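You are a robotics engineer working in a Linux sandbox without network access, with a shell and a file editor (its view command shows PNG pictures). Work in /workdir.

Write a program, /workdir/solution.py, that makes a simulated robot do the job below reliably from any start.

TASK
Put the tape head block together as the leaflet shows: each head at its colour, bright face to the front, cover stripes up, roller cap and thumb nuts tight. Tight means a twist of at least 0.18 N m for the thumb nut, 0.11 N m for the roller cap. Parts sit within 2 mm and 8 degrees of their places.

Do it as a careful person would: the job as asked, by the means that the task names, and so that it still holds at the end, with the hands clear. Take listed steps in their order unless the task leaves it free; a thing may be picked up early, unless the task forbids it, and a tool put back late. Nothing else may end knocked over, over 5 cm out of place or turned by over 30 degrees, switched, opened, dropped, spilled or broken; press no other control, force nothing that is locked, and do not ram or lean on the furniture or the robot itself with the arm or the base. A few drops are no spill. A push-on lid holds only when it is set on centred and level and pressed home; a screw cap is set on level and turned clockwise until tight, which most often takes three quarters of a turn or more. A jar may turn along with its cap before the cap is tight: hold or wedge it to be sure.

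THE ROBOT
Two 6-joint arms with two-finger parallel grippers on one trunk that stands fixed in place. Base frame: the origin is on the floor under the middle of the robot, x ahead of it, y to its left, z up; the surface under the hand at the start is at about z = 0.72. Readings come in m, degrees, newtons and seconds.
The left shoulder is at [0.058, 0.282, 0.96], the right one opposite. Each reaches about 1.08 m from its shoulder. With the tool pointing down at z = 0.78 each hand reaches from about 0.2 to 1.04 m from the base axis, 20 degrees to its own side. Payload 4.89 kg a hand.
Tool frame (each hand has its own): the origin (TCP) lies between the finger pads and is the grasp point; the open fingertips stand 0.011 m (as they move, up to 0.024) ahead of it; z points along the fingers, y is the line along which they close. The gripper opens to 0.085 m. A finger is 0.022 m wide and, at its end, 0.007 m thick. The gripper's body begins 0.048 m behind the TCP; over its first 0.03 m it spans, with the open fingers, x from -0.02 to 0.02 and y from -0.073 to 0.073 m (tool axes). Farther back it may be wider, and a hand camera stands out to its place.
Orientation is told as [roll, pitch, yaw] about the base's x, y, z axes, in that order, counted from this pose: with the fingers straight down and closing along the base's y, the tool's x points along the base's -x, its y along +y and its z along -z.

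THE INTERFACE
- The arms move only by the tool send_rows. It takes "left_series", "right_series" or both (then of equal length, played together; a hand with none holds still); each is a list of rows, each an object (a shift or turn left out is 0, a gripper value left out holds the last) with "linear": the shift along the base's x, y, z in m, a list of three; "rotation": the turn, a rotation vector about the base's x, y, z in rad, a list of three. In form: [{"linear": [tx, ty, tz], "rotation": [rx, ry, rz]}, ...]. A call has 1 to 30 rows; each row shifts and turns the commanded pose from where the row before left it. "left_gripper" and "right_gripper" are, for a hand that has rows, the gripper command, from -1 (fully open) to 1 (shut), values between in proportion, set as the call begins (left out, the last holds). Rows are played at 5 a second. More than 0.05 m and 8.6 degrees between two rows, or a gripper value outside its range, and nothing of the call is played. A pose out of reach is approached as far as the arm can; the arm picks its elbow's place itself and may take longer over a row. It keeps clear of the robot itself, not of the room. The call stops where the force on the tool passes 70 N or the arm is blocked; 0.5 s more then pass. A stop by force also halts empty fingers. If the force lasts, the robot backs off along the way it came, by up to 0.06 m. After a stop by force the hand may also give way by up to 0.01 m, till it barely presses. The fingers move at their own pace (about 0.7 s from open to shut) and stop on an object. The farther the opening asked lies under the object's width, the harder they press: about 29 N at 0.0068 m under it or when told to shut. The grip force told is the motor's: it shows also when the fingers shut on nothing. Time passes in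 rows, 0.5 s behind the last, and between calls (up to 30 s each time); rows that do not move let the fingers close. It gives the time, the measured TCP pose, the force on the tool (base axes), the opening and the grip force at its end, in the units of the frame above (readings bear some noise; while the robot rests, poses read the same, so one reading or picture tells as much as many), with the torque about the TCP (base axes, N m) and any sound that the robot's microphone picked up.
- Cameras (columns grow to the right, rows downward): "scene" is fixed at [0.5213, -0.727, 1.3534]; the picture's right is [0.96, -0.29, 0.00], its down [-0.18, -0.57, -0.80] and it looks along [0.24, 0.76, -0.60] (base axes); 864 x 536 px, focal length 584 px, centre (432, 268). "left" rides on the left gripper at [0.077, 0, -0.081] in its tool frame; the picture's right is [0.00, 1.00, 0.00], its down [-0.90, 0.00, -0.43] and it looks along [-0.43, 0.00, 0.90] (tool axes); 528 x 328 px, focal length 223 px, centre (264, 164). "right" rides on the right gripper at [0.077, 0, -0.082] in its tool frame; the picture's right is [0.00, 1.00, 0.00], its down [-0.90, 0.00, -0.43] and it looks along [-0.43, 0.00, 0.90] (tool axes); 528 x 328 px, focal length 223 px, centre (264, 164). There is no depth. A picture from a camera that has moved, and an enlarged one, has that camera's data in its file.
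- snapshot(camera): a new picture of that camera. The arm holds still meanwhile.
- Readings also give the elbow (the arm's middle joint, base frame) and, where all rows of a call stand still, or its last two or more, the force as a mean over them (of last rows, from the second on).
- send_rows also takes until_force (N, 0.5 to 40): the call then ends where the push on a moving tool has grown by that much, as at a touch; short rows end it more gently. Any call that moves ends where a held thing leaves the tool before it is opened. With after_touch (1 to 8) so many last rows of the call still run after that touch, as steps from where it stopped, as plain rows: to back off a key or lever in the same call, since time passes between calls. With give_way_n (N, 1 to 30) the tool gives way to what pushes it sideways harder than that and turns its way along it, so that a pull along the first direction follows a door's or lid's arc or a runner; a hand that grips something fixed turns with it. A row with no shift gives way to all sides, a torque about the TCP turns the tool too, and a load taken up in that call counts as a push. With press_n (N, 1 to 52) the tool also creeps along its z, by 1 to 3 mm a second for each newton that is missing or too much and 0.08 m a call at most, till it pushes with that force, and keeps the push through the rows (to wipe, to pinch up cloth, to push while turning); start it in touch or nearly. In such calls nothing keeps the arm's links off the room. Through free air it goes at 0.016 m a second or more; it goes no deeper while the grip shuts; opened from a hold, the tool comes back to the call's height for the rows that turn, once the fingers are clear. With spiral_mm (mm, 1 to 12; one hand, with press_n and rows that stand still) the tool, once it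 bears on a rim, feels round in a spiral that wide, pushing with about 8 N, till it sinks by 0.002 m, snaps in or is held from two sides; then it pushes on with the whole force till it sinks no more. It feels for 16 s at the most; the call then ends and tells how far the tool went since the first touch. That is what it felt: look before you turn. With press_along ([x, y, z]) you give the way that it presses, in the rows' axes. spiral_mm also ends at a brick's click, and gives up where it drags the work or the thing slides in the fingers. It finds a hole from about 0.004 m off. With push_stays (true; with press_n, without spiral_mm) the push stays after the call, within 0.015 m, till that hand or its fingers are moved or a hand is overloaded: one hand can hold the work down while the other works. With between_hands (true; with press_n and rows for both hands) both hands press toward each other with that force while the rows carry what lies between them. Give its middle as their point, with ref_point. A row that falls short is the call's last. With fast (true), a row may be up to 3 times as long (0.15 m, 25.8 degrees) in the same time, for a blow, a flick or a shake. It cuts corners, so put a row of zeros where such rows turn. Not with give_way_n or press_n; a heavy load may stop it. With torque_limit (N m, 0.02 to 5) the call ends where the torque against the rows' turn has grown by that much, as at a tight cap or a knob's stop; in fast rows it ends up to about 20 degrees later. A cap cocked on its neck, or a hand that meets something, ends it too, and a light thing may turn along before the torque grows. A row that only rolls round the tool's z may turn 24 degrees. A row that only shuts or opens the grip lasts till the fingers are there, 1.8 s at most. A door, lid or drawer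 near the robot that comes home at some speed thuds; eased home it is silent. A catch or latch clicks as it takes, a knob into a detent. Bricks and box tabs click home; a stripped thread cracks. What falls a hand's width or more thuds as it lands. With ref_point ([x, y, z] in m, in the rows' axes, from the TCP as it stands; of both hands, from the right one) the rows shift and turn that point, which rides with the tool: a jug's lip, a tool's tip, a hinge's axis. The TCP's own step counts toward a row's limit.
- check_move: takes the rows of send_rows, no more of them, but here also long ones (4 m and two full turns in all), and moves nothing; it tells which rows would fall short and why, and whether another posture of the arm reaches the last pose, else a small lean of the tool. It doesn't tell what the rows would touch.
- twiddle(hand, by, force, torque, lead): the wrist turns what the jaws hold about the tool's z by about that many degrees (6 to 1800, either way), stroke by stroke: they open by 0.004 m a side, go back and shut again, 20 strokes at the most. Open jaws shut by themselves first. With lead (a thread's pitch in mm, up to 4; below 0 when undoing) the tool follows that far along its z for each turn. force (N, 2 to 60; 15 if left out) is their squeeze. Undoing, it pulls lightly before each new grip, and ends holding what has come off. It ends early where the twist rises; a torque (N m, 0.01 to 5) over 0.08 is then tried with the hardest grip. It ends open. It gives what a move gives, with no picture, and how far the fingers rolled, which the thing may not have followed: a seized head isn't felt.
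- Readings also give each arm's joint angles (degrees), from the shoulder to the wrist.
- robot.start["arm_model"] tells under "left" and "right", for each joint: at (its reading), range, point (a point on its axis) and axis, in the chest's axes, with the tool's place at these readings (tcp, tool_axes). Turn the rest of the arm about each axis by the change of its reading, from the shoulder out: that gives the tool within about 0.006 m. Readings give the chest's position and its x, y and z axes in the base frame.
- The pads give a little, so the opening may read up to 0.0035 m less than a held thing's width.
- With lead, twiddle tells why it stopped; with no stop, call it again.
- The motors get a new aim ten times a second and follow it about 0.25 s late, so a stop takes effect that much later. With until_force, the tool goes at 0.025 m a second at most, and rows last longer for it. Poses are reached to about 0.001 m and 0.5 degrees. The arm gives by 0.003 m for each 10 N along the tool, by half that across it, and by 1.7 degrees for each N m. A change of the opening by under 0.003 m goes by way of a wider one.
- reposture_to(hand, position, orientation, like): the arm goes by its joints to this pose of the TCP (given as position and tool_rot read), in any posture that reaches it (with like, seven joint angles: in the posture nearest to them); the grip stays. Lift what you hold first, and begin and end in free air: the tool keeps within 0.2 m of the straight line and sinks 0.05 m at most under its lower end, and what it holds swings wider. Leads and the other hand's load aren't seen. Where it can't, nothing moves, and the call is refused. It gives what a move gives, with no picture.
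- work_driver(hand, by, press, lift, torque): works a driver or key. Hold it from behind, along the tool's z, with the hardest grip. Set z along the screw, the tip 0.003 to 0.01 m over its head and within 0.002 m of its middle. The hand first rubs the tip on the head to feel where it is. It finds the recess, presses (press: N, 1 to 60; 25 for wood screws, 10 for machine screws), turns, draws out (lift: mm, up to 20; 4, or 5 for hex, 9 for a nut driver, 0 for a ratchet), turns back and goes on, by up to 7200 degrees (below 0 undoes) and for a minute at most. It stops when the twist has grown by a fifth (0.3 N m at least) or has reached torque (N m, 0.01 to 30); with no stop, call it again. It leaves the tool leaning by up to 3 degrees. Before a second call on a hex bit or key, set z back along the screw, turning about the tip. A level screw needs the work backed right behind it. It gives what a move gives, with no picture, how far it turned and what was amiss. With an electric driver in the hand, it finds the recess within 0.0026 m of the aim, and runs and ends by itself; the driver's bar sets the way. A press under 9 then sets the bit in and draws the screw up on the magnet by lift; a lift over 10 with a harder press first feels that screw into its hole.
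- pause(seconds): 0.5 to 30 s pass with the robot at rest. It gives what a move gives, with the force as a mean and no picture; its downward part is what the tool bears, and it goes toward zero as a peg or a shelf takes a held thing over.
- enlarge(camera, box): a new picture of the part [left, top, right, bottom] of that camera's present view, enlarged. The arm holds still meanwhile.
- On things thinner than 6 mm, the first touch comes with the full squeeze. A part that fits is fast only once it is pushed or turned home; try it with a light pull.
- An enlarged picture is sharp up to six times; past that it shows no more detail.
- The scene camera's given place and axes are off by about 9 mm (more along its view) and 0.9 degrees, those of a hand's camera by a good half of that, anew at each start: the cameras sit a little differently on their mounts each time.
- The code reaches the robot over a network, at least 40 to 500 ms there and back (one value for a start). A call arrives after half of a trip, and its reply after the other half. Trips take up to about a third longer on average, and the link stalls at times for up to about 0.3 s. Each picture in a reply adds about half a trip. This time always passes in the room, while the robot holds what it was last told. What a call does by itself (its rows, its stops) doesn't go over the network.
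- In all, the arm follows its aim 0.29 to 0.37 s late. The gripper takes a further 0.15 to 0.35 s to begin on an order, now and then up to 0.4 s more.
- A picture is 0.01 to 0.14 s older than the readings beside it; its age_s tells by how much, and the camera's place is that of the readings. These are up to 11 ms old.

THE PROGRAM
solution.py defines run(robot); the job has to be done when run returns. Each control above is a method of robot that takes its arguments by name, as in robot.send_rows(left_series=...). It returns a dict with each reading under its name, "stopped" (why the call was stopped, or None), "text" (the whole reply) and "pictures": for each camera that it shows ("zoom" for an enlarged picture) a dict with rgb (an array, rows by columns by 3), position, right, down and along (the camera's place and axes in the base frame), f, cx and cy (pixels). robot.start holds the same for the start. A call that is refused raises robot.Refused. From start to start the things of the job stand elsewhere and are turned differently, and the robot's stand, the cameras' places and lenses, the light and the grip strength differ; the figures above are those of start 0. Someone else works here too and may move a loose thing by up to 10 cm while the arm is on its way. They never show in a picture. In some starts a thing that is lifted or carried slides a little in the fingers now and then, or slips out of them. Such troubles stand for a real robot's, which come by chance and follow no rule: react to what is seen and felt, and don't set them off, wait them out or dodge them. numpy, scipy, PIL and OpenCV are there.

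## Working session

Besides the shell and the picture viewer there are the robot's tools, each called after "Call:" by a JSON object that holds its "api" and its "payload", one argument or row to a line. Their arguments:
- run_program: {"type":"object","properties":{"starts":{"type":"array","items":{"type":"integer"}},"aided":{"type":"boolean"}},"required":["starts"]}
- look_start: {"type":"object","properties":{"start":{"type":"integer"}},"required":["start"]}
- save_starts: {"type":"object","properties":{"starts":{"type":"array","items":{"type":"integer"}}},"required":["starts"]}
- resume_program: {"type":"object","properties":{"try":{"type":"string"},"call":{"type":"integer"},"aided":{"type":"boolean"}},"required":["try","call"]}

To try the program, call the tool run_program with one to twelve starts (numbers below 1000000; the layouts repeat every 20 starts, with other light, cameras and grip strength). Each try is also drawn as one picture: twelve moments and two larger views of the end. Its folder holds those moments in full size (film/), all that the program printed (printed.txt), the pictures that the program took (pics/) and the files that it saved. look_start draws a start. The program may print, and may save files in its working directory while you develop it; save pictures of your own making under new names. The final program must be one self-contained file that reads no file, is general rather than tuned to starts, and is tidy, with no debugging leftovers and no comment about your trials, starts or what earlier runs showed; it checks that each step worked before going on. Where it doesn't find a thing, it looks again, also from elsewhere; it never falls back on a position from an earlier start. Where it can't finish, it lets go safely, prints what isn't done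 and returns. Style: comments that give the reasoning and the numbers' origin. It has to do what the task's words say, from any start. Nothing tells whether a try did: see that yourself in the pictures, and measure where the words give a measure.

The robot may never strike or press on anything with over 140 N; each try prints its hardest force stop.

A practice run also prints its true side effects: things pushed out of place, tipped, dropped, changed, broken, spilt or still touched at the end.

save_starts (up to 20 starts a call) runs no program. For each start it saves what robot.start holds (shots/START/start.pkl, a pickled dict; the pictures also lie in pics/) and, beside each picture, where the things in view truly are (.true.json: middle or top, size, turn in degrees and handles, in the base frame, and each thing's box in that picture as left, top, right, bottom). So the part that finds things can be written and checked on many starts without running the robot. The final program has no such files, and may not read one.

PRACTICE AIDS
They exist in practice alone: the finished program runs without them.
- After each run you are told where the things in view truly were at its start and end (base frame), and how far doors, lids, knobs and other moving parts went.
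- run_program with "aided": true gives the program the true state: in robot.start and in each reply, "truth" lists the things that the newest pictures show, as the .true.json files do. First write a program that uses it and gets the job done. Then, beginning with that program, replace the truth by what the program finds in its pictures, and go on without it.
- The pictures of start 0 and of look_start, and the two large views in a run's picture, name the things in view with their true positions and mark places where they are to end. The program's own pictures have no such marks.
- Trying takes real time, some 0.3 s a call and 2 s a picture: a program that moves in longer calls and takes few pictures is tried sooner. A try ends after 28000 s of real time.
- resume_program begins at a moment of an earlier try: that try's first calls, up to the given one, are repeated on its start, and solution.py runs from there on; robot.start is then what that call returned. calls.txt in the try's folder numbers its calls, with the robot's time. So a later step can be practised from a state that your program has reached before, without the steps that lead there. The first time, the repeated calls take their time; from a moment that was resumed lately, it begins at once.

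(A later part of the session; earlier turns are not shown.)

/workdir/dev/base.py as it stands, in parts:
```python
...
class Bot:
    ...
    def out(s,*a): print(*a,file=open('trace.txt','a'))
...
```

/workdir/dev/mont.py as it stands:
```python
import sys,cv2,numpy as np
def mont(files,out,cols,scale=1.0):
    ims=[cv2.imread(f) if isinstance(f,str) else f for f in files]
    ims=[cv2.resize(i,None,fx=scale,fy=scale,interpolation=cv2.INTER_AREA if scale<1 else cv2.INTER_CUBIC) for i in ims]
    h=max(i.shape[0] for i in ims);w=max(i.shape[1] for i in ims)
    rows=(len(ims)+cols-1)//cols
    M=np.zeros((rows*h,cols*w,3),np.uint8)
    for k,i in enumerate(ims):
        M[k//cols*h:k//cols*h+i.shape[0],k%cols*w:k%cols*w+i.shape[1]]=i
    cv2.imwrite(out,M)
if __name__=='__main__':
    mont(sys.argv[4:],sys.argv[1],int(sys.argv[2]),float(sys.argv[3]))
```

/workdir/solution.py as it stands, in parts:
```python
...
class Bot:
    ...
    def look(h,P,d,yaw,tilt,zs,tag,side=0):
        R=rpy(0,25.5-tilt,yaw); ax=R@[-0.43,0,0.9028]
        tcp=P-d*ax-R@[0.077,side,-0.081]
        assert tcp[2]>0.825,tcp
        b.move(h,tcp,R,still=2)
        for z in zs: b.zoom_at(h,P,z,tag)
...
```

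View /tmp/a.png

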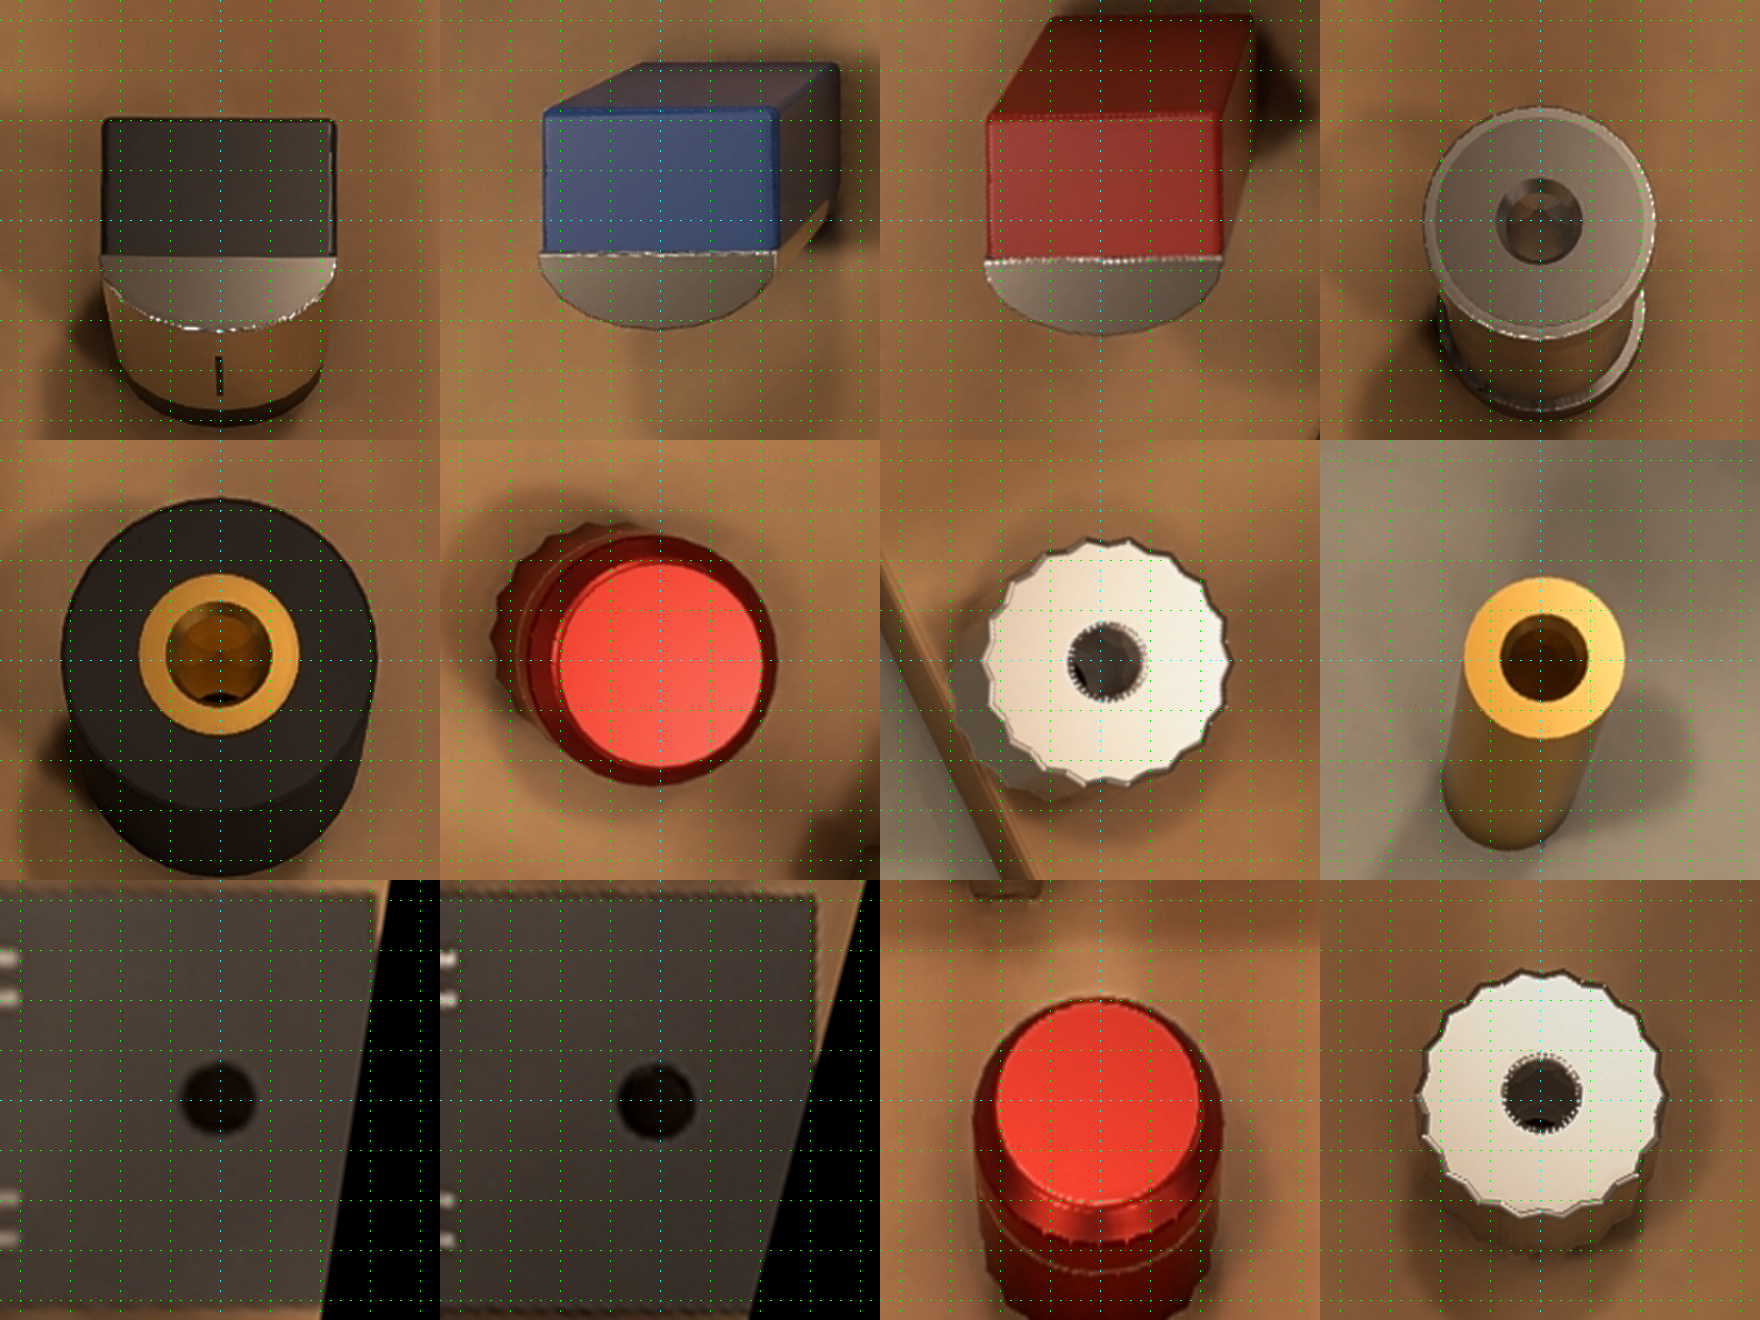

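```bash
cd /workdir; cat > src/a_models.py <<'E'
"""Puts the tape head block together in the order of its leaflet.

Both hand cameras survey the table and are calibrated on the plate's printed labels. Things
are found by their edges, because the metal parts look anything from dark to blinding white.
Each part is looked at again from close by, gripped, measured in the fingers, lowered by feel
and checked in its seat; what went wrong is taken up again from a fresh look.

Lengths are in mm and angles in degrees; only the robot's own calls use m and rad.
"""
from dataclasses import dataclass, field

import cv2
import numpy as np
from scipy.spatial.transform import Rotation

# ------------------------------------------------------------------------------------------
# Shapes. A model is an array of edge points, each with the edge's direction (n x 6), in the
# thing's own frame: origin in the middle of its foot. A pose is (x, y, z of the foot, yaw).
# All sizes were measured in calibrated close-up pictures of the parts.
# ------------------------------------------------------------------------------------------

TABLE = 720.0               # from the task
BOARD = TABLE + 10.0        # top of the wooden parts boards
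RAILS = BOARD + 12.0        # the cover waits on two rails; the boards' pegs are as high
DECK = TABLE + 28.0         # top of the head plate
UP = np.array([0.0, 0.0, 1.0])


def turn_z(yaw):
    c, s = np.cos(np.radians(yaw)), np.sin(np.radians(yaw))
    return np.array([[c, -s, 0.0], [s, c, 0.0], [0.0, 0.0, 1.0]])


def turn_y(angle):
    c, s = np.cos(np.radians(angle)), np.sin(np.radians(angle))
    return np.array([[c, 0.0, s], [0.0, 1.0, 0.0], [-s, 0.0, c]])


def wrap(angle, period=360.0):
    return (angle + period / 2) % period - period / 2


def apart(a, b):
    """Distance between two places, seen from above."""
    return float(np.hypot(a[0] - b[0], a[1] - b[1]))


def line(a, b, n):
    """Edge points between two corners, keeping off the corners themselves."""
    a, b = np.array(a, float), np.array(b, float)
    share = (np.arange(n)[:, None] + 1.0) / (n + 1.0)
    return np.hstack([a + share * (b - a), np.tile((b - a) / np.linalg.norm(b - a), (n, 1))])


def rectangle(x, y, z, length, width, step):
    corners = [(x + i * length / 2, y + j * width / 2, z)
               for i, j in ((-1, -1), (1, -1), (1, 1), (-1, 1))]
    return np.vstack([line(corners[k - 1], corners[k], int((width, length)[k % 2] / step))
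                      for k in range(4)])


def ring(radius, z, n, x=0.0, y=0.0, span=(0.0, 360.0), squash=1.0):
    a = np.radians(span[0] + (np.arange(n) + 0.5) / n * (span[1] - span[0]))
    along = np.c_[-np.sin(a), squash * np.cos(a), np.zeros(n)]
    return np.c_[x + radius * np.cos(a), y + squash * radius * np.sin(a), np.full(n, z),
                 along / np.linalg.norm(along, axis=1, keepdims=True)]


def placed(model, pose):
    """A model's points and directions in the base frame."""
    turn = turn_z(pose[3])
    return model[:, :3] @ turn.T + pose[:3], model[:, 3:] @ turn.T


LABELS = np.vstack([rectangle(x, 52, 0, 38, 13, 2.0) for x in (-46, 0, 46)])
PLATE = np.vstack([LABELS[::2], rectangle(0, 0, 0, 299, 129, 6.0)])
HEAD_TOP = np.vstack([rectangle(0, 3.7, 26.2, 23.4, 14, 1.6),
                      ring(11.8, 26.2, 18, y=-3.1, span=(190, 350), squash=0.665)])
COVER_TOP = np.vstack([rectangle(0, 0, 4, 207.6, 41.6, 5.0),
                       ring(3.8, 4, 16, x=-88), ring(3.8, 4, 16, x=88)])


@dataclass(frozen=True, eq=False)
class Kind:
    name: str
    width: float            # between the fingers
    height: float
    bare: float             # height of the part that stays below the fingertips
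    top: np.ndarray         # edges of its top face
    period: float = 0.0     # turn after which it looks the same; 0 for a round part
    tint: str = ""          # colour that tells it from parts of a like outline
    twist: float = 0.0      # N m that the task asks of a threaded part


ERASE = Kind("erase head", 24, 26.2, 10, HEAD_TOP, 360, "grey")
RECORD = Kind("record head", 24, 26.2, 10, HEAD_TOP, 360, "red")
PLAY = Kind("playback head", 24, 26.2, 10, HEAD_TOP, 360, "blue")
GUIDE = Kind("guide roller", 21, 22, 5, np.vstack([ring(11.5, 22, 32), ring(4.3, 22, 24)]))
PINCH = Kind("pinch roller", 32, 18, 4,
             np.vstack([ring(15.8, 17.6, 16), ring(8, 18, 28), ring(5.35, 18, 24)]))
CAP = Kind("roller cap", 26, 14, 5, np.vstack([ring(10.3, 14, 40), ring(12.5, 12, 12)]),
           tint="red", twist=0.11)
PILLAR = Kind("spacer pillar", 16, 32, 15, np.vstack([ring(8, 32, 28), ring(4.4, 32, 24)]))
COVER = Kind("head cover", 42, 4, -4, COVER_TOP, 180)
NUT = Kind("thumb nut", 26, 14, 3, np.vstack([ring(12.1, 14, 31), ring(4.0, 14, 24)]),
           twist=0.18)
KINDS = (ERASE, RECORD, PLAY, GUIDE, PINCH, CAP, PILLAR, COVER, NUT)
E
cat > src/b_vision.py <<'E'


# ------------------------------------------------------------------------------------------
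# Pictures
# ------------------------------------------------------------------------------------------

@dataclass
class Lens:
    """What is learnt about one hand camera."""
    offset: np.ndarray      # its given place less the place that the tool's reading implies
    # True mount against the given one: shift (3), turn (3), and focal length in per cent.
    error: np.ndarray = field(default_factory=lambda: np.zeros(7))
    white: np.ndarray = field(default_factory=lambda: np.ones(3))


class View:
    """One picture with the geometry of the camera that took it."""

    def __init__(self, picture, lens):
        self.lens = lens
        self.rgb = cv2.GaussianBlur(np.asarray(picture["rgb"], np.float32), (0, 0), 0.8)
        self.size = np.array(self.rgb.shape[1::-1])
        self.f = picture["f"]
        # Array indices count pixel centres, the camera's data count pixel corners.
        self.middle = np.array([picture["cx"], picture["cy"]]) - 0.5
        axes = np.column_stack([picture[k] for k in ("right", "down", "along")])
        self.given_axes = Rotation.from_matrix(axes).as_matrix()
        self.given_place = 1000 * np.asarray(picture["position"]) - lens.offset
        self.slopes = [cv2.Sobel(self.rgb, -1, i, 1 - i, scale=1 / 8) for i in (1, 0)]

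    def camera(self):
        error = self.lens.error
        return (self.given_place + self.given_axes @ error[:3],
                self.given_axes @ cv2.Rodrigues(np.radians(error[3:6]))[0],
                self.f * (1 + error[6] / 100))

    @property
    def place(self):
        return self.camera()[0]

    def project(self, points):
        place, axes, f = self.camera()
        seen = (points - place) @ axes
        return self.middle + f * seen[..., :2] / np.maximum(seen[..., 2:], 1.0)

    def on_level(self, pixels, z):
        """Where the rays through these pixels meet the height z."""
        place, axes, f = self.camera()
        rays = np.c_[(np.asarray(pixels) - self.middle) / f, np.ones(len(pixels))] @ axes.T
        return place + rays * (z - place[2]) / np.minimum(rays[:, 2:], -0.2)

    def shows(self, pixels, margin=3):
        return np.all((pixels >= margin) & (pixels < self.size - 1 - margin), axis=-1)

    def pixel_size(self, point):
        place, axes, f = self.camera()
        return max(float((point[:3] - place) @ axes[:, 2]), 1.0) / f

    def colour(self, points):
        """Median colour at these points, with the camera's colour cast taken out."""
        return np.median(sample(self.rgb, self.project(points)[None])[0], 0) / self.lens.white


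def sample(image, pixels):
    pixels = pixels.astype(np.float32)
    return cv2.remap(image, pixels[..., 0], pixels[..., 1], cv2.INTER_CUBIC,
                     borderMode=cv2.BORDER_REPLICATE)


def search(view, model, foot, yaws, cell, around=None, span=0.0, count=3):
    """Rough poses at which a flat model's edges run the way the picture's edges do.

    The picture is redrawn as seen from above at the model's height. Edge directions are
    compared as doubled angles, so it does not matter which side of an edge is the brighter.
    """
    level = foot + np.median(model[:, 2])
    corners = view.on_level(view.size * [[0, 0], [1, 0], [0, 1], [1, 1]], level)[:, :2]
    low, high = corners.min(0), corners.max(0)
    radius = np.hypot(model[:, 0], model[:, 1]).max()
    if around is not None:
        low = np.maximum(low, around[:2] - span - radius)
        high = np.minimum(high, around[:2] + span + radius)
    if np.any(high - low < 8 * cell):
        return []
    x, y = np.meshgrid(np.arange(low[0], high[0], cell), np.arange(low[1], high[1], cell))
    pixels = view.project(np.dstack([x, y, np.full_like(x, level)]))
    shrink = cell / view.pixel_size(np.r_[(low + high) / 2, level])
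    plan = sample(cv2.GaussianBlur(view.rgb, (0, 0), min(0.4 * shrink, 5.0)), pixels)
    gx, gy = (cv2.Sobel(plan, -1, i, 1 - i, scale=1 / 8) for i in (1, 0))
    xx, yy, xy = (gx * gx).sum(2), (gy * gy).sum(2), (gx * gy).sum(2)
    # Slopes under about 5 grey levels a cell are grain, wood figure or soft shadow.
    weight = view.shows(pixels) / (xx + yy + 5.0 ** 2)
    fields = ((xx - yy) * weight, 2 * xy * weight)

    half = int(radius / cell) + 2
    best, best_yaw = np.full(x.shape, -1.0, np.float32), np.zeros(x.shape)
    for yaw in yaws:
        points, along = placed(model, np.array([0, 0, 0, yaw]))
        column, row = (np.rint(points[:, :2] / cell).astype(int) + half).T
        doubled = 2 * np.arctan2(along[:, 0], -along[:, 1])
        score = 0
        for image, share in zip(fields, (np.cos(doubled), np.sin(doubled))):
            kernel = np.zeros((2 * half + 1, 2 * half + 1), np.float32)
            np.add.at(kernel, (row, column), share / len(model))
            score = score + cv2.filter2D(image, -1, kernel, borderType=cv2.BORDER_CONSTANT)
        best_yaw[score > best] = yaw
        best = np.maximum(best, score)
    if around is not None:
        best[np.hypot(x - around[0], y - around[1]) > span] = -1
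    poses = []
    while len(poses) < count and best.max() > 0.3:
        at = np.unravel_index(best.argmax(), best.shape)
        poses.append(np.array([x[at], y[at], foot, best_yaw[at]]))
        best[np.hypot(x - x[at], y - y[at]) < 10] = -1
    return poses


def find_edges(view, points, along, reach):
    """For each model point, the strongest like-running edge within reach (pixels).

    Returns the edges' pixels, their normals, which were found, and which are in the picture.
    """
    pixels = view.project(points)
    tangent = view.project(points + 0.1 * along) - pixels
    tangent /= np.linalg.norm(tangent, axis=1, keepdims=True) + 1e-9
    normal = tangent[:, ::-1] * [1, -1]
    steps = np.arange(-int(2 * reach) - 1, int(2 * reach) + 2) / 2
    across = pixels[:, None] + steps[:, None] * normal[:, None]
    gx, gy = (sample(slope, across) for slope in view.slopes)
    strength, askew = (np.linalg.norm(gx * d[:, :1, None] + gy * d[:, 1:, None], axis=2)
                       for d in (normal, tangent))
    before, here, after = strength[:, :-2], strength[:, 1:-1], strength[:, 2:]
    # A peak of the slope, above the grain (3 grey levels a pixel), within 35 degrees.
    peak = (here >= before) & (here > after) & (here > 3) & (askew[:, 1:-1] < 0.7 * here)
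    merit = peak * np.sqrt(here) * np.exp(-0.5 * (steps[1:-1] / reach) ** 2)
    at = np.arange(len(points)), merit.argmax(1)
    bend = np.minimum(before[at] - 2 * here[at] + after[at], -1e-6)
    shift = steps[1:-1][at[1]] + 0.25 * (before[at] - after[at]) / bend
    inside = view.shows(pixels)
    return pixels + shift[:, None] * normal, normal, peak[at] & inside, inside


def align(views, shape, values, slack, reaches):
    """Adjusts values so that shape(values, view) lies on the pictures' edges.

    slack is how far each value may be expected to be from its first guess (0: fixed), reaches
    are the ever smaller search distances in mm. Returns the values and the share of the
    model's points that have an edge within the last of them.
    """
    first, values = np.array(values, float), np.array(values, float)
    free = np.flatnonzero(slack)
    # Edges are good to about 0.3 pixels, which sets the weight of the first guess.
    pull = np.diag((0.3 / np.asarray(slack, float)[free]) ** 2)

    def observe(reach):
        for view in views:
            points, along = shape(values, view)
            reach_px = max(reach / view.pixel_size(points.mean(0)), 0.9)
            yield (view, reach_px) + find_edges(view, points, along, reach_px)

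    def misses(trial):
        return np.concatenate([((view.project(shape(trial, view)[0]) - edge) * normal).sum(1)[found]
                               for view, _, edge, normal, found, _ in seen])

    for reach in reaches[:-1]:
        seen = list(observe(reach))
        scale = np.concatenate([np.full(s[4].sum(), max(s[1] / 3, 0.4)) for s in seen])
        miss = misses(values)
        slope = np.column_stack([(misses(values + 0.01 * np.eye(len(values))[i]) - miss) / 0.01
                                 for i in free])
        step = np.zeros(len(free))
        for _ in range(4):      # Cauchy weights: stray edges count for little
            weighted = slope.T / (1 + ((miss + slope @ step) / scale) ** 2)
            step = -np.linalg.solve(weighted @ slope + pull,
                                    weighted @ miss + pull @ (values - first)[free])
        values[free] += step
    return values, float(np.mean(np.concatenate([s[4] for s in observe(reaches[-1])])))


def tint_of(colour):
    """Names a colour by its ratios, which outlast dim light and a good deal of glare."""
    red, green, blue = np.log(np.maximum(colour, 1e-3))
    if blue - red > 0.2:
        return "blue"
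    if red - green > 0.2 and red - green > 1.5 * (green - blue):
        return "red"
    return "brass" if green - blue > 0.45 else "grey"


@dataclass(eq=False)
class Part:
    """A loose part as it was last seen. A lying one has its axis along its yaw."""
    kind: Kind
    pose: np.ndarray
    lying: bool = False
    quality: float = 0.0

    @property
    def height(self):
        return self.kind.width if self.lying else self.kind.height

    @property
    def centre(self):
        return self.pose[:3] + UP * self.height / 2


def lying_outline(kind, pose, eye):
    """Edges of a cylinder on its side: two contour lines and the near halves of its rims."""
    radius, half = kind.width / 2, kind.height / 2
    towards = (eye - pose[:3] - UP * radius) @ turn_z(pose[3])
    facing = np.arctan2(towards[2], towards[1])
    graze = np.arccos(min(radius / np.hypot(towards[1], towards[2]), 1.0))
    edges = []
    for side in (-1, 1):
        y, z = radius * np.cos(facing + side * graze), radius * np.sin(facing + side * graze)
        edges.append(line((-half, y, radius + z), (half, y, radius + z), 16))
        rim = ring(radius, side * half, 12, y=radius, span=np.degrees(facing) + np.array([-65, 65]))
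        edges.append(rim[:, [2, 0, 1, 5, 3, 4]])
    return np.vstack(edges)


def refine(view, kind, pose, lying=False, rise=0.0):
    """Fits one part from a rough pose; rise is the doubt about the height it stands at."""
    def shape(trial, seen_from):
        model = lying_outline(kind, trial, seen_from.place) if lying else kind.top
        return placed(model, trial)

    slack = (10, 10, rise, 20 if lying or kind.period else 0)
    pose, quality = align([view], shape, pose, slack, (2.0, 1.2, 0.7, 0.5, 0.35))
    return Part(kind, pose, lying, quality)


def right_colour(view, part):
    if part.lying:
        patch = rectangle(0, 0, part.height - 1, 0.6 * part.kind.height, 7, 1.0)
        return tint_of(view.colour(placed(patch, part.pose)[0])) == "brass"
    patch = ring(4.0, part.height, 24, y=4.5)
    return part.kind.tint in ("", tint_of(view.colour(placed(patch, part.pose)[0])))


def detect(view, kind, feet, lying=False, around=None, span=0.0, rise=0.0):
    """All likely parts of one kind in a picture, the best first."""
    if lying:
        model = rectangle(0, 0, 0.7 * kind.width, kind.height, 1.05 * kind.width, 1.5)
        yaws = np.arange(0, 180, 10)
    else:
        model = kind.top
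        yaws = np.arange(0, kind.period or 1, 2 if kind is COVER else 10)
    cell = 1.5 if kind is COVER else 0.8 if around is None or lying else 0.5
    parts = [refine(view, kind, pose, lying, rise) for foot in feet
             for pose in search(view, model, foot, yaws, cell, around, span)]
    return sorted((p for p in parts if right_colour(view, p)), key=lambda p: -p.quality)


def fit_plate(view, pose, reach):
    """The plate's pose from a guess; the flat, sharply printed labels have the last word."""
    slack = (30, 30, 0, 20)
    if reach > 3:
        pose, _ = align([view], lambda p, _: placed(PLATE, p), pose, slack, (reach, 4, 3, 2))
    return align([view], lambda p, _: placed(LABELS, p), pose, slack, (1.5, 1.0, 0.6, 0.4))


def find_plate(view):
    """The plate's pose and the quality of the fit, without any guess."""
    fits = [fit_plate(view, pose + [0, 0, 0, flip], 6) for flip in (0, 180)
            for pose in search(view, PLATE, DECK, np.arange(0, 360, 2), 2.5, count=2)]
    return max(fits, key=lambda fit: fit[1], default=(None, 0.0))


def calibrate(views, plate):
    """Fits a camera's mount together with the plate's pose, from views on all sides."""
    lens = views[0].lens

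    def shape_of(model):
        def shape(values, _):
            lens.error = values[4:]
            return placed(model, values[:4])
        return shape

    # The task gives about 5 mm and 0.5 degrees for a hand camera's mount.
    slack = (30, 30, 0, 10, 5, 5, 8, 0.5, 0.5, 0.5, 0.1)
    values, _ = align(views, shape_of(PLATE), np.r_[plate, lens.error], slack,
                      (14, 12, 10, 8, 6, 4, 3, 2, 2))
    values, quality = align(views, shape_of(LABELS), values, slack, (1.5, 1.0, 0.6, 0.6, 0.5))
    lens.error = values[4:]
    # The plate is plain aluminium: its bare front half shows the camera's colour cast.
    bare = placed(rectangle(-30, -20, 0, 120, 20, 4.0), values[:4])[0]
    colours = np.array([view.colour(bare) * lens.white for view in views])
    lens.white = np.median(colours / colours.mean(1, keepdims=True), 0)
    return values[:4], quality
E
cat src/a_models.py src/b_vision.py > dev/vis.py
cat > dev/t_vis.py <<'E'
import sys,time,json,pickle; sys.path.insert(0,'dev')
from vis import *
np.set_printoptions(suppress=True,precision=2,linewidth=170)
def load(s):
    L=pickle.load(open(f'runs/005_start{s}/log.pkl','rb')); T=json.load(open(f'runs/005_start{s}/truth.json'))
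    t=[t for t in T if t['name']=='head plate'][0]; out=[]
    for h in ('left','right'):
        P=[p for p in L if p['hand']==h]; p=P[0]
        off=(p['position']-p['R']@[0.0768,0,-0.081]-p['tcp'])*1000; off[2]=0
        lens=Lens(off); A=[View(p,lens) for p in P]
        for v,p in zip(A,P): v.p=p
        t0=time.time(); pose,q=find_plate([v for v in A if v.p['tag']=='find'][0]); t1=time.time()
        pl,q2=calibrate([v for v in A if v.p['tag'] in('plate','find')],pose)
        if __name__=='__main__': print(s,h,'find %.2f cal %.2f'%(q,q2),pl-np.r_[np.array(t['centre'][:2])*1000,748,t['yaw']%360],lens.error,lens.white,'%.1f %.1f'%(t1-t0,time.time()-t1))
        out+=A
    return out,T
if __name__=='__main__':
  R={}
  for s in (5,7,16,17,11,18,21,32):
    A,T=load(s)
    for v in A:
        if 'thing' not in v.p: continue
        q=v.p['thing']; c=np.array(q['centre'])*1000
        for k,ly in [(k,False) for k in KINDS]+[(PILLAR,True)]:
            if (k is COVER)!=(q['name']=='head cover'): continue
            D=detect(v,k,(RAILS,) if k is COVER else (TABLE,BOARD),ly,c,15)
            true=k.name==q['name'] and ly==(q['tilt']>45)
            key=(k.name,ly)
            if true:
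                d=D[0]; f=refine(v,k,d.pose,ly,10)
                R.setdefault(key,{'t':[],'f':[]})['t'].append(np.r_[d.quality,d.pose[:2]-c[:2],d.pose[2]-q['foot_top_z'][0]*1000,wrap(d.pose[3]-q['yaw'],k.period or 90) if k.period or ly else 0,f.pose[2]-q['foot_top_z'][0]*1000,max([e.quality for e in D if e.pose[2]!=d.pose[2]],default=0)])
            elif D: R.setdefault(key,{'t':[],'f':[]})['f'].append((round(D[0].quality,2),q['name']))
  for k,r in R.items():
    t=np.array(r['t']); print(k,'\n  min',t.min(0),'\n  mean',t.mean(0),'\n  max',t.max(0),'\n  false',sorted(r['f'])[::-1][:4])
E
time python3 dev/t_vis.py
```

```text
5 left find 1.00 cal 0.98 [ 0.18  0.3   0.   -0.59] [ 4.05 -3.17  1.45 -0.11  0.4  -0.01  0.08] [1.18 1.   0.83] 1.9 0.1
5 right find 0.77 cal 0.94 [ 0.5   0.5   0.   -0.39] [ 5.21 -0.94 -8.93 -0.05 -0.43 -0.79  0.22] [1.15 1.   0.86] 1.9 0.1
7 left find 0.99 cal 0.93 [-0.46  0.46  0.    0.33] [ 0.3   4.79 -2.19 -0.22  0.77 -0.17  0.03] [1.13 1.01 0.87] 1.9 0.1
7 right find 0.99 cal 0.97 [-0.15  0.42  0.    0.4 ] [-0.18  1.01  0.32  0.41 -0.21 -0.25  0.01] [1.15 1.   0.85] 1.8 0.1
16 left find 0.79 cal 0.96 [0.17 0.29 0.   0.48] [-0.63 -2.15 -0.37  0.63 -0.37 -0.03 -0.04] [1.14 0.99 0.87] 1.8 0.1
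16 right find 0.79 cal 0.90 [ 0.32 -0.26  0.    0.2 ] [-1.37  2.23  0.45 -0.11  0.12  0.39 -0.17] [1.23 0.97 0.8 ] 1.8 0.1
17 left find 0.92 cal 0.92 [-0.19  0.4   0.   -0.2 ] [ 0.01 -0.54 -5.57 -0.09  0.15 -0.04 -0.15] [1.12 1.   0.88] 1.8 0.1
17 right find 1.00 cal 0.99 [ 0.07  0.9   0.   -0.05] [ 3.8   4.78  4.37 -0.    0.04 -0.28 -0.25] [1.15 1.   0.85] 1.8 0.1
11 left find 0.97 cal 0.93 [ 0.29  0.4   0.   -0.01] [-2.62  3.24  6.35 -0.08  0.01  0.16 -0.14] [1.17 0.99 0.84] 1.8 0.1
11 right find 0.90 cal 0.95 [-0.06  0.12  0.   -0.21] [-2.54 -1.2   3.63  0.42  0.08 -0.33  0.02] [1.2  0.99 0.82] 1.8 0.1
18 left find 0.93 cal 0.90 [ 0.31 -0.15  0.    0.45] [ 5.48  2.42  4.37  0.47  0.24 -0.15 -0.06] [1.14 1.   0.86] 1.7 0.1
18 right find 1.00 cal 0.96 [ 0.16 -0.1   0.    0.23] [-5.14  2.13 -2.08 -0.1   0.27  0.13  0.23] [1.17 0.98 0.85] 1.8 0.1
21 left find 0.90 cal 0.98 [ 0.21 -0.16  0.    0.32] [ 2.07 -2.73  2.4   0.24  0.2  -0.22  0.02] [1.15 1.   0.85] 1.9 0.1
21 right find 0.92 cal 0.97 [ 0.27 -0.37  0.    0.43] [-1.45 -3.07  5.13 -0.31  0.25  0.17 -0.09] [1.16 1.   0.85] 1.9 0.1
32 left find 0.72 cal 0.95 [ 0.77 -0.12  0.   -0.39] [-3.65 -4.33 11.22 -0.45  0.13 -0.09 -0.06] [1.16 1.   0.84] 1.8 0.1
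32 right find 1.00 cal 0.97 [ 0.79 -0.15  0.   -0.54] [-3.07 -0.76 -3.38  0.36 -0.18 -0.09 -0.09] [1.15 1.   0.85] 1.8 0.1
('erase head', False) 
  min [  0.85  -0.42  -1.56 -10.    -0.44  -3.75   0.53] 
  mean [ 0.96  1.19 -0.2  -1.25  0.28  0.76  0.71] 
  max [1.   6.63 0.2  0.   0.6  1.85 0.87] 
  false [(0.61, 'spacer pillar'), (0.6, 'guide roller'), (0.58, 'guide roller'), (0.56, 'thumb nut')]
('playback head', False) 
  min [ 0.87  0.19 -0.64  0.   -0.57 -2.03  0.53] 
  mean [ 0.95  0.6  -0.12  0.    0.32  0.96  0.61] 
  max [1.   1.82 0.47 0.   1.45 1.94 0.84] 
  false [(0.6, 'erase head'), (0.53, 'thumb nut'), (0.47, 'thumb nut'), (0.47, 'thumb nut')]
('guide roller', False) 
  min [ 0.89 -0.53 -0.62  0.    0.    0.73  0.52] 
  mean [ 0.99  0.04 -0.05  0.    0.    1.46  0.75] 
  max [1.   0.78 0.43 0.   0.   1.94 0.93] 
  false [(0.71, 'thumb nut'), (0.71, 'thumb nut'), (0.7, 'thumb nut'), (0.62, 'thumb nut')]
('pinch roller', False) 
  min [ 0.93 -0.27 -0.69  0.    0.   -0.19  0.4 ] 
  mean [ 0.95  0.27 -0.08  0.    0.    0.27  0.5 ] 
  max [0.99 0.9  0.57 0.   0.   0.59 0.62] 
  false [(0.56, 'spacer pillar'), (0.51, 'spacer pillar'), (0.44, 'spacer pillar'), (0.41, 'spacer pillar')]
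('spacer pillar', False) 
  min [ 0.96 -0.4  -0.77  0.    0.   -0.89  0.37] 
  mean [ 1.    0.07 -0.31  0.    0.    0.16  0.48] 
  max [1.   0.63 0.34 0.   0.   0.94 0.6 ] 
  false [(0.69, 'pinch roller'), (0.67, 'pinch roller'), (0.67, 'pinch roller'), (0.65, 'pinch roller')]
('thumb nut', False) 
  min [  0.67  -0.25  -2.82 -10.     0.    -6.32   0.62] 
  mean [ 0.81  2.23 -0.51 -2.5   0.   -4.92  0.72] 
  max [ 0.93 10.28  0.43  0.    0.   -4.16  0.84] 
  false [(0.85, 'guide roller'), (0.84, 'guide roller'), (0.82, 'guide roller'), (0.82, 'guide roller')]
('record head', False) 
  min [  0.87  -0.32  -3.36 -10.    -0.7   -5.79   0.61] 
  mean [ 0.97  1.05 -0.43 -1.25  0.19  0.24  0.75] 
  max [1.   6.78 0.92 0.   1.55 2.56 0.9 ] 
  false [(0.6, 'roller cap'), (0.53, 'roller cap'), (0.52, 'roller cap'), (0.47, 'roller cap')]
('roller cap', False) 
  min [ 0.88 -0.35 -0.56  0.    0.   -3.99  0.4 ] 
  mean [ 0.94  0.06 -0.03  0.    0.   -1.01  0.47] 
  max [1.   0.84 0.63 0.   0.   2.67 0.67] 
  false [(0.27, 'pinch roller'), (0.23, 'record head'), (0.23, 'pinch roller')]
('spacer pillar', True) 
  min [ 0.57 -6.34  0.06  2.   -0.39 -2.06  0.43] 
  mean [ 0.67 -2.21  3.72  6.33  1.08  1.29  0.45] 
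  max [ 0.84 -0.    7.84 13.    3.4   3.44  0.48] 
  false [(0.57, 'spacer pillar'), (0.57, 'spacer pillar'), (0.57, 'spacer pillar'), (0.54, 'spacer pillar')]
('head cover', False) 
  min [ 0.61  0.02 -0.75  0.   -0.24  0.29  0.  ] 
  mean [ 0.75  0.5   0.03  0.   -0.08  1.23  0.  ] 
  max [0.82 1.05 0.65 0.   0.18 4.63 0.  ] 
  false []
real	1m37.042s
user	1m36.436s
sys	0m0.640s
```

```bash
cd /workdir; cat > dev/cache.py <<'E'
import sys; sys.path.insert(0,'dev')
from t_vis import *
C={}
for s in (5,7,16,17,11,18,21,32):
    A,T=load(s); C[s]={v.p['hand']:(v.lens.offset,v.lens.error,v.lens.white) for v in A}
pickle.dump(C,open('dev/lens005.pkl','wb'))
E
python3 dev/cache.py
cat > dev/ld.py <<'E'
import sys,time,json,pickle; sys.path.insert(0,'dev')
from vis import *
from mont import mont
np.set_printoptions(suppress=True,precision=2,linewidth=170)
C=pickle.load(open('dev/lens005.pkl','rb')); S=(5,7,16,17,11,18,21,32)
def load(s,f=lambda p:True):
    L=pickle.load(open(f'runs/005_start{s}/log.pkl','rb')); T=json.load(open(f'runs/005_start{s}/truth.json')); A=[]
    for p in L:
        if f(p): v=View(p,Lens(*C[s][p['hand']])); v.p=p; A.append(v)
    return A,T
def draw(v,pts,z=2,im=None,col=(0,255,0)):
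    if im is None: im=cv2.resize(v.rgb[:,:,::-1],None,fx=z,fy=z,interpolation=cv2.INTER_CUBIC).clip(0,255).astype(np.uint8)
    for u in v.project(pts): cv2.circle(im,tuple(np.rint((u+.5)*z-.5).astype(int).tolist()),1,col,-1)
    return im
E
python3 - <<'E'
import sys; sys.path.insert(0,'dev')
from ld import *
ims=[]
for s in S:
    A,T=load(s,lambda p:p['tag'] in('thumb nut','spacer pillar','head cover'))
    for v in A:
        q=v.p['thing']; c=np.array(q['centre'])*1000
        if q['name']=='thumb nut':
            p=refine(v,NUT,np.r_[c[:2],730,0]); out=[]
            for r in (12.2,4.0):
                P,Al=placed(ring(r,14,180),p.pose); e,n,f,_=find_edges(v,P,Al,5)
                rr=np.linalg.norm((v.on_level(e,744)-p.pose[:3])[:,:2],axis=1); rr[~f]=np.median(rr); F=abs(np.fft.rfft(rr))/90
                out+=[np.median(rr),F[5:].argmax()+5,F[5:].max(),F[36]]
            if s in (5,16,17,32): print(s,np.array(out))
        elif q['tilt']>45:
            d=detect(v,PILLAR,(TABLE,),True,c,15)[0]; print(s,d.pose-np.r_[c,0],d.quality)
            ims.append(draw(v,placed(lying_outline(PILLAR,d.pose,v.place),d.pose)[0])[100:556,250:800])
        elif q['name']=='head cover' and s in(5,7,17):
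            d=detect(v,COVER,(RAILS,),False,c,15)[0]
            ims.append(draw(v,placed(COVER.top,d.pose)[0])[0:556,250:800])
mont(ims,'/tmp/a.png',3)
E
```

```text
5 [-8.56  2.16 -8.   87.1 ] 0.48214285714285715
5 [11.9  18.    0.26  0.03  3.75 13.    0.05  0.01]
5 [11.92 18.    0.27  0.03  3.72  5.    0.06  0.01]
16 [-0.    0.06 -8.   -2.76] 0.8392857142857143
16 [11.88 18.    0.23  0.02  3.73  5.    0.05  0.01]
16 [11.9  18.    0.24  0.03  3.73  7.    0.07  0.  ]
17 [-0.29  7.84 -8.   92.61] 0.5892857142857143
17 [11.84 18.    0.24  0.02  3.86  6.    0.06  0.03]
17 [11.83 18.    0.23  0.01  3.91  6.    0.12  0.02]
32 [11.86 18.    0.24  0.02  3.79  5.    0.08  0.01]
32 [11.85 18.    0.23  0.01  3.89  6.    0.1   0.01]
```

View /tmp/a.png

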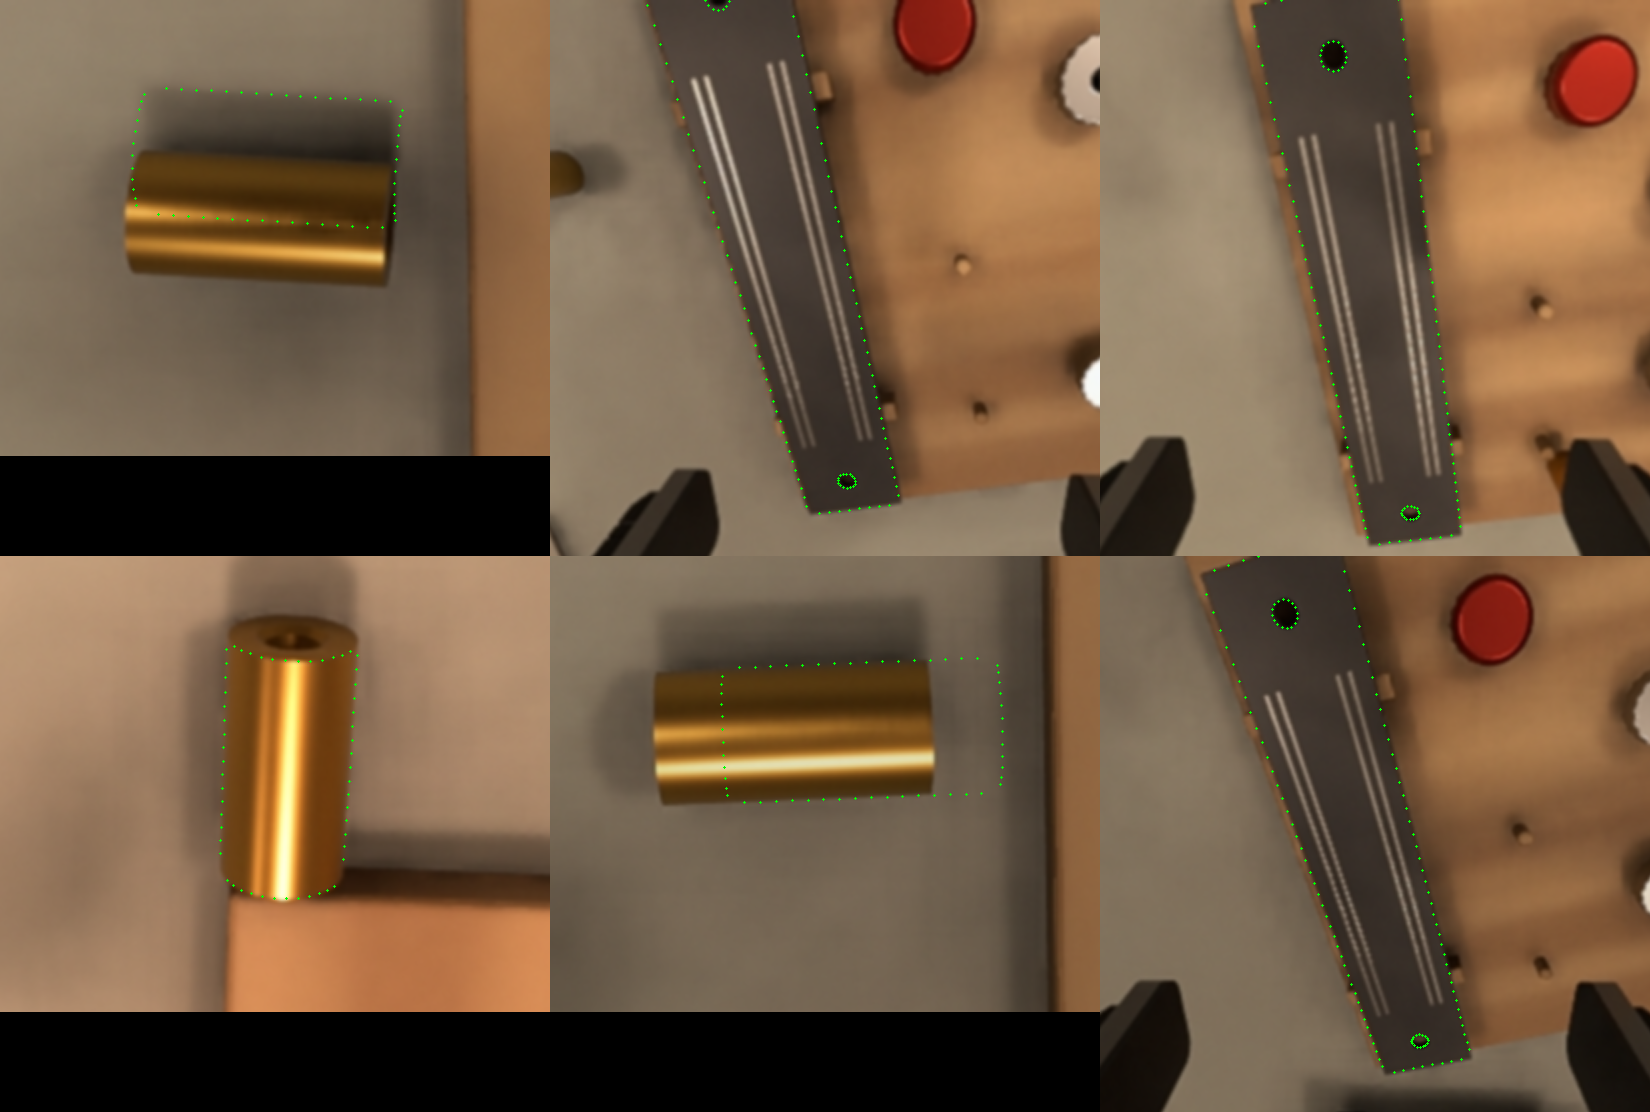

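```bash
cd /workdir; python3 - <<'E'
s=open('src/a_models.py').read()
s=s.replace("ring(12.1, 14, 31), ring(4.0, 14, 24)","ring(11.87, 14, 31), ring(3.8, 14, 24)").replace("ring(11.5, 22, 32)","ring(11.6, 22, 32)")
s=s.replace("from dataclasses import dataclass, field\n","import copy\nfrom dataclasses import dataclass, field\nfrom functools import cached_property\n")
open('src/a_models.py','w').write(s)
s=open('src/b_vision.py').read()
s=s.replace("""        self.slopes = [cv2.Sobel(self.rgb, -1, i, 1 - i, scale=1 / 8) for i in (1, 0)]
""","""
    @cached_property
    def slopes(self):
        return [cv2.Sobel(self.rgb, -1, i, 1 - i, scale=1 / 8) for i in (1, 0)]

    @cached_property
    def hues(self):
        \"\"\"The same view with the brightness divided out, so that shadows have no edges.\"\"\"
        other = copy.copy(self)
        other.__dict__.pop("slopes", None)
        other.rgb = 400 * (self.rgb + 4) / (self.rgb + 4).sum(2, keepdims=True)
        return other
""")
a=s.index("def refine("); b=s.index("def fit_plate(")
s=s[:a]+'''def refine(views, part, rise=0.0):
    """Fits a part from a rough pose; rise is the doubt about the height it stands at."""
    def shape(pose, view):
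        model = lying_outline(part.kind, pose, view.place) if part.lying else part.kind.top
        return placed(model, pose)

    slack = (10, 10, rise, 20 if part.lying or part.kind.period else 0)
    pose, quality = align([v.hues if part.lying else v for v in views], shape, part.pose, slack,
                          (2.0, 1.2, 0.7, 0.5, 0.35))
    return Part(part.kind, pose, part.lying, quality)


def right_colour(view, part):
    if part.lying:
        patch = rectangle(0, 0, part.height - 2, 0.7 * part.kind.height, 9, 1.0)
        return tint_of(view.colour(placed(patch, part.pose)[0])) == "brass"
    patch = ring(4.0, part.height, 24, y=4.5)
    return part.kind.tint in ("", tint_of(view.colour(placed(patch, part.pose)[0])))


def fluted(view, part):
    """A nut's rim waves by 0.25 mm, 18 times round; a guide roller's, of like size, is plain."""
    rim = placed(ring(11.8, part.height, 180), part.pose)
    edges, _, found, _ = find_edges(view, *rim, 0.8 / view.pixel_size(part.centre))
    radii = np.hypot(*(view.on_level(edges, rim[0][0, 2]) - part.pose[:3])[:, :2].T)
    return abs(np.fft.rfft(found * (radii - np.median(radii)))[18]) / 90 > 0.1


def detect(view, kind, feet, lying=False, around=None, span=0.0):
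    """All likely parts of one kind in a picture, the best first."""
    if lying:
        model = rectangle(0, 0, 0.6 * kind.width, kind.height, 1.08 * kind.width, 1.5)
        yaws = np.arange(0, 180, 10)
    else:
        model = kind.top
        yaws = np.arange(0, kind.period or 1, 2 if kind is COVER else 10)
    cell = 1.5 if kind is COVER else 0.8 if around is None or lying else 0.5
    parts = [refine([view], Part(kind, pose, lying)) for foot in feet
             for pose in search(view.hues if lying else view, model, foot, yaws, cell, around, span)]
    # A fit to the small rest of a thing at the picture's border says little.
    parts = [p for p in parts if right_colour(view, p)
             and view.shows(view.project(placed(model, p.pose)[0])).mean() > 0.75]
    return sorted(parts, key=lambda p: -p.quality)


'''+s[b:]
open('src/b_vision.py','w').write(s)
E
cat src/a_models.py src/b_vision.py > dev/vis.py
cat > dev/t_survey.py <<'E'
import sys; sys.path.insert(0,'dev')
from ld import *
for s in S:
    A,T=load(s,lambda p:p['tag'] in('survey','wide','spacer pillar')); t0=time.time()
    for v in A:
        if 'thing' in v.p and v.p['thing']['tilt']>45:
            c=np.array(v.p['thing']['centre'])*1000; d=detect(v,PILLAR,(TABLE,),True,c,15)[0]; print('   near lying',d.pose-np.r_[c,0],d.quality)
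    line_=f'{s}: '
    for k,ly in [(k,False) for k in KINDS]+[(PILLAR,True)]:
        D=sorted([d for v in A if v.p['tag']==('wide' if k is COVER else 'survey') for d in detect(v,k,(RAILS,) if k is COVER else (725,),ly)],key=lambda d:-d.quality)
        U=[]
        for d in D:
            if all(apart(d.pose,u.pose)>14 for u in U): U.append(d)
        def nm(d):
            t=min(T,key=lambda t:apart(np.array(t['centre'])*1000,d.pose))
            if apart(np.array(t['centre'])*1000,d.pose)>14: return '?'
            return '*' if t['name']==k.name and ly==(t['tilt']>45) else t['name'][:2]
        line_+=f"{k.name[:5]}{'L'*ly}["+' '.join(f'{nm(d)}{d.quality*100:.0f}' for d in U[:5 if k in(NUT,GUIDE,PILLAR) else 3])+'] '
    print(line_,'%.0fs'%(time.time()-t0))
E
python3 dev/t_survey.py
```

```text
   near lying [ 0.26  0.52 -8.   88.01] 0.6964285714285714
5: erase[*95 ?60 ?58] recor[*66 ?44 ro42] playb[*92 ?58 ?58] guide[*91 *68 th61 th57 ?48] pinch[*97 sp41 ?38] rolle[*52] space[pi94 *83 ?44 ?42 ?40] head [*82 ?58 ?50] thumb[gu84 *80 gu78 *75 gu53] spaceL[?62 sp54 ?50 ye41 ye41]  54s
7: erase[*94 ?68 ?65] recor[*81 ro39] playb[*84 ?52 ?45] guide[*95 th55 *55 sp52 th50] pinch[*100 sp40 gu38] rolle[*79] space[pi100 *96 *85 gu62 ?46] head [*94 ?58 ?58] thumb[*84 *78 gu73 gu62 ?45] spaceL[?61 ye43 sp32 sp25]  55s
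   near lying [-1.58  0.15 -8.   -2.46] 0.39285714285714285
16: erase[?85 *84 ?63] recor[*79 ro48] playb[*69 ?48 th44] guide[*71 *71 ?50 th45 ?43] pinch[*79 ?56 ?46] rolle[*75] space[pi100 *87 ?58 ?46 ?44] head [*97 ?49 ?42] thumb[gu85 gu80 *62 *58 ?44] spaceL[*54 ?48 sp46 ?45 ye38]  55s
   near lying [ 0.27 -0.12 -8.   92.77] 0.6428571428571429
17: erase[*76 ?63 ?60] recor[*97 ?52 ro47] playb[*66 ?45] guide[th68 *68 th62 sp54 ?43] pinch[*79 sp41 ?41] rolle[*79 ?58 re27] space[pi100 *77 ?52 ?52 ?44] head [*94 ?50 ?44] thumb[*69 gu67 *64 gu53 ?45] spaceL[*50 ?39 ye39 ye39 gr32]  56s
11: erase[*94 ?53 ?52] recor[*76 ro53] playb[*79 ?48 ?47] guide[*98 *93 th55 th54 ?52] pinch[*97 ?53 er41] rolle[*65 re29] space[*100 pi100 *92 ?54 ?52] head [*82 ?57 ?55] thumb[gu100 *82 gu73 *67 ?53] spaceL[?62 ?39 ye39]  46s
18: erase[*90 ?61 ?60] recor[*82 ro48] playb[*81 ?48 th47] guide[*86 th61 th59 *55 ?52] pinch[*96 ?56 sp43] rolle[*62 ?44 re27] space[pi100 *77 *75 ?48 ?46] head [*88 ?57 ?53] thumb[*87 *82 gu76 gu75 ?45] spaceL[sp52 ?43 ye41 ye41 ?39]  45s
21: erase[*82 ?61 ?60] recor[*82 ro40 ?39] playb[*87 ?48 ?44] guide[*73 sp55 th55 th54 *48] pinch[*75 ?43 ?43] rolle[*71 ?37 re35] space[pi100 *94 *87 ?50 ?46] head [*85 ?68 ?45] thumb[gu62 *60 *60 gu56 ?45] spaceL[?48 ye39 ye38 sp29]  36s
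32: erase[*74 ?65 ?56] recor[*85 ro39] playb[*77 ?53 ?47] guide[*100 *61 th57 th50 ?48] pinch[*99 sp44 ?44] rolle[*81] space[*96 *92 pi88 ?56 ?50] head [*85 ?52 ?45] thumb[*100 gu73 gu69 *67 ?60] spaceL[?62 ?41 sp32 ?7]  38s
```

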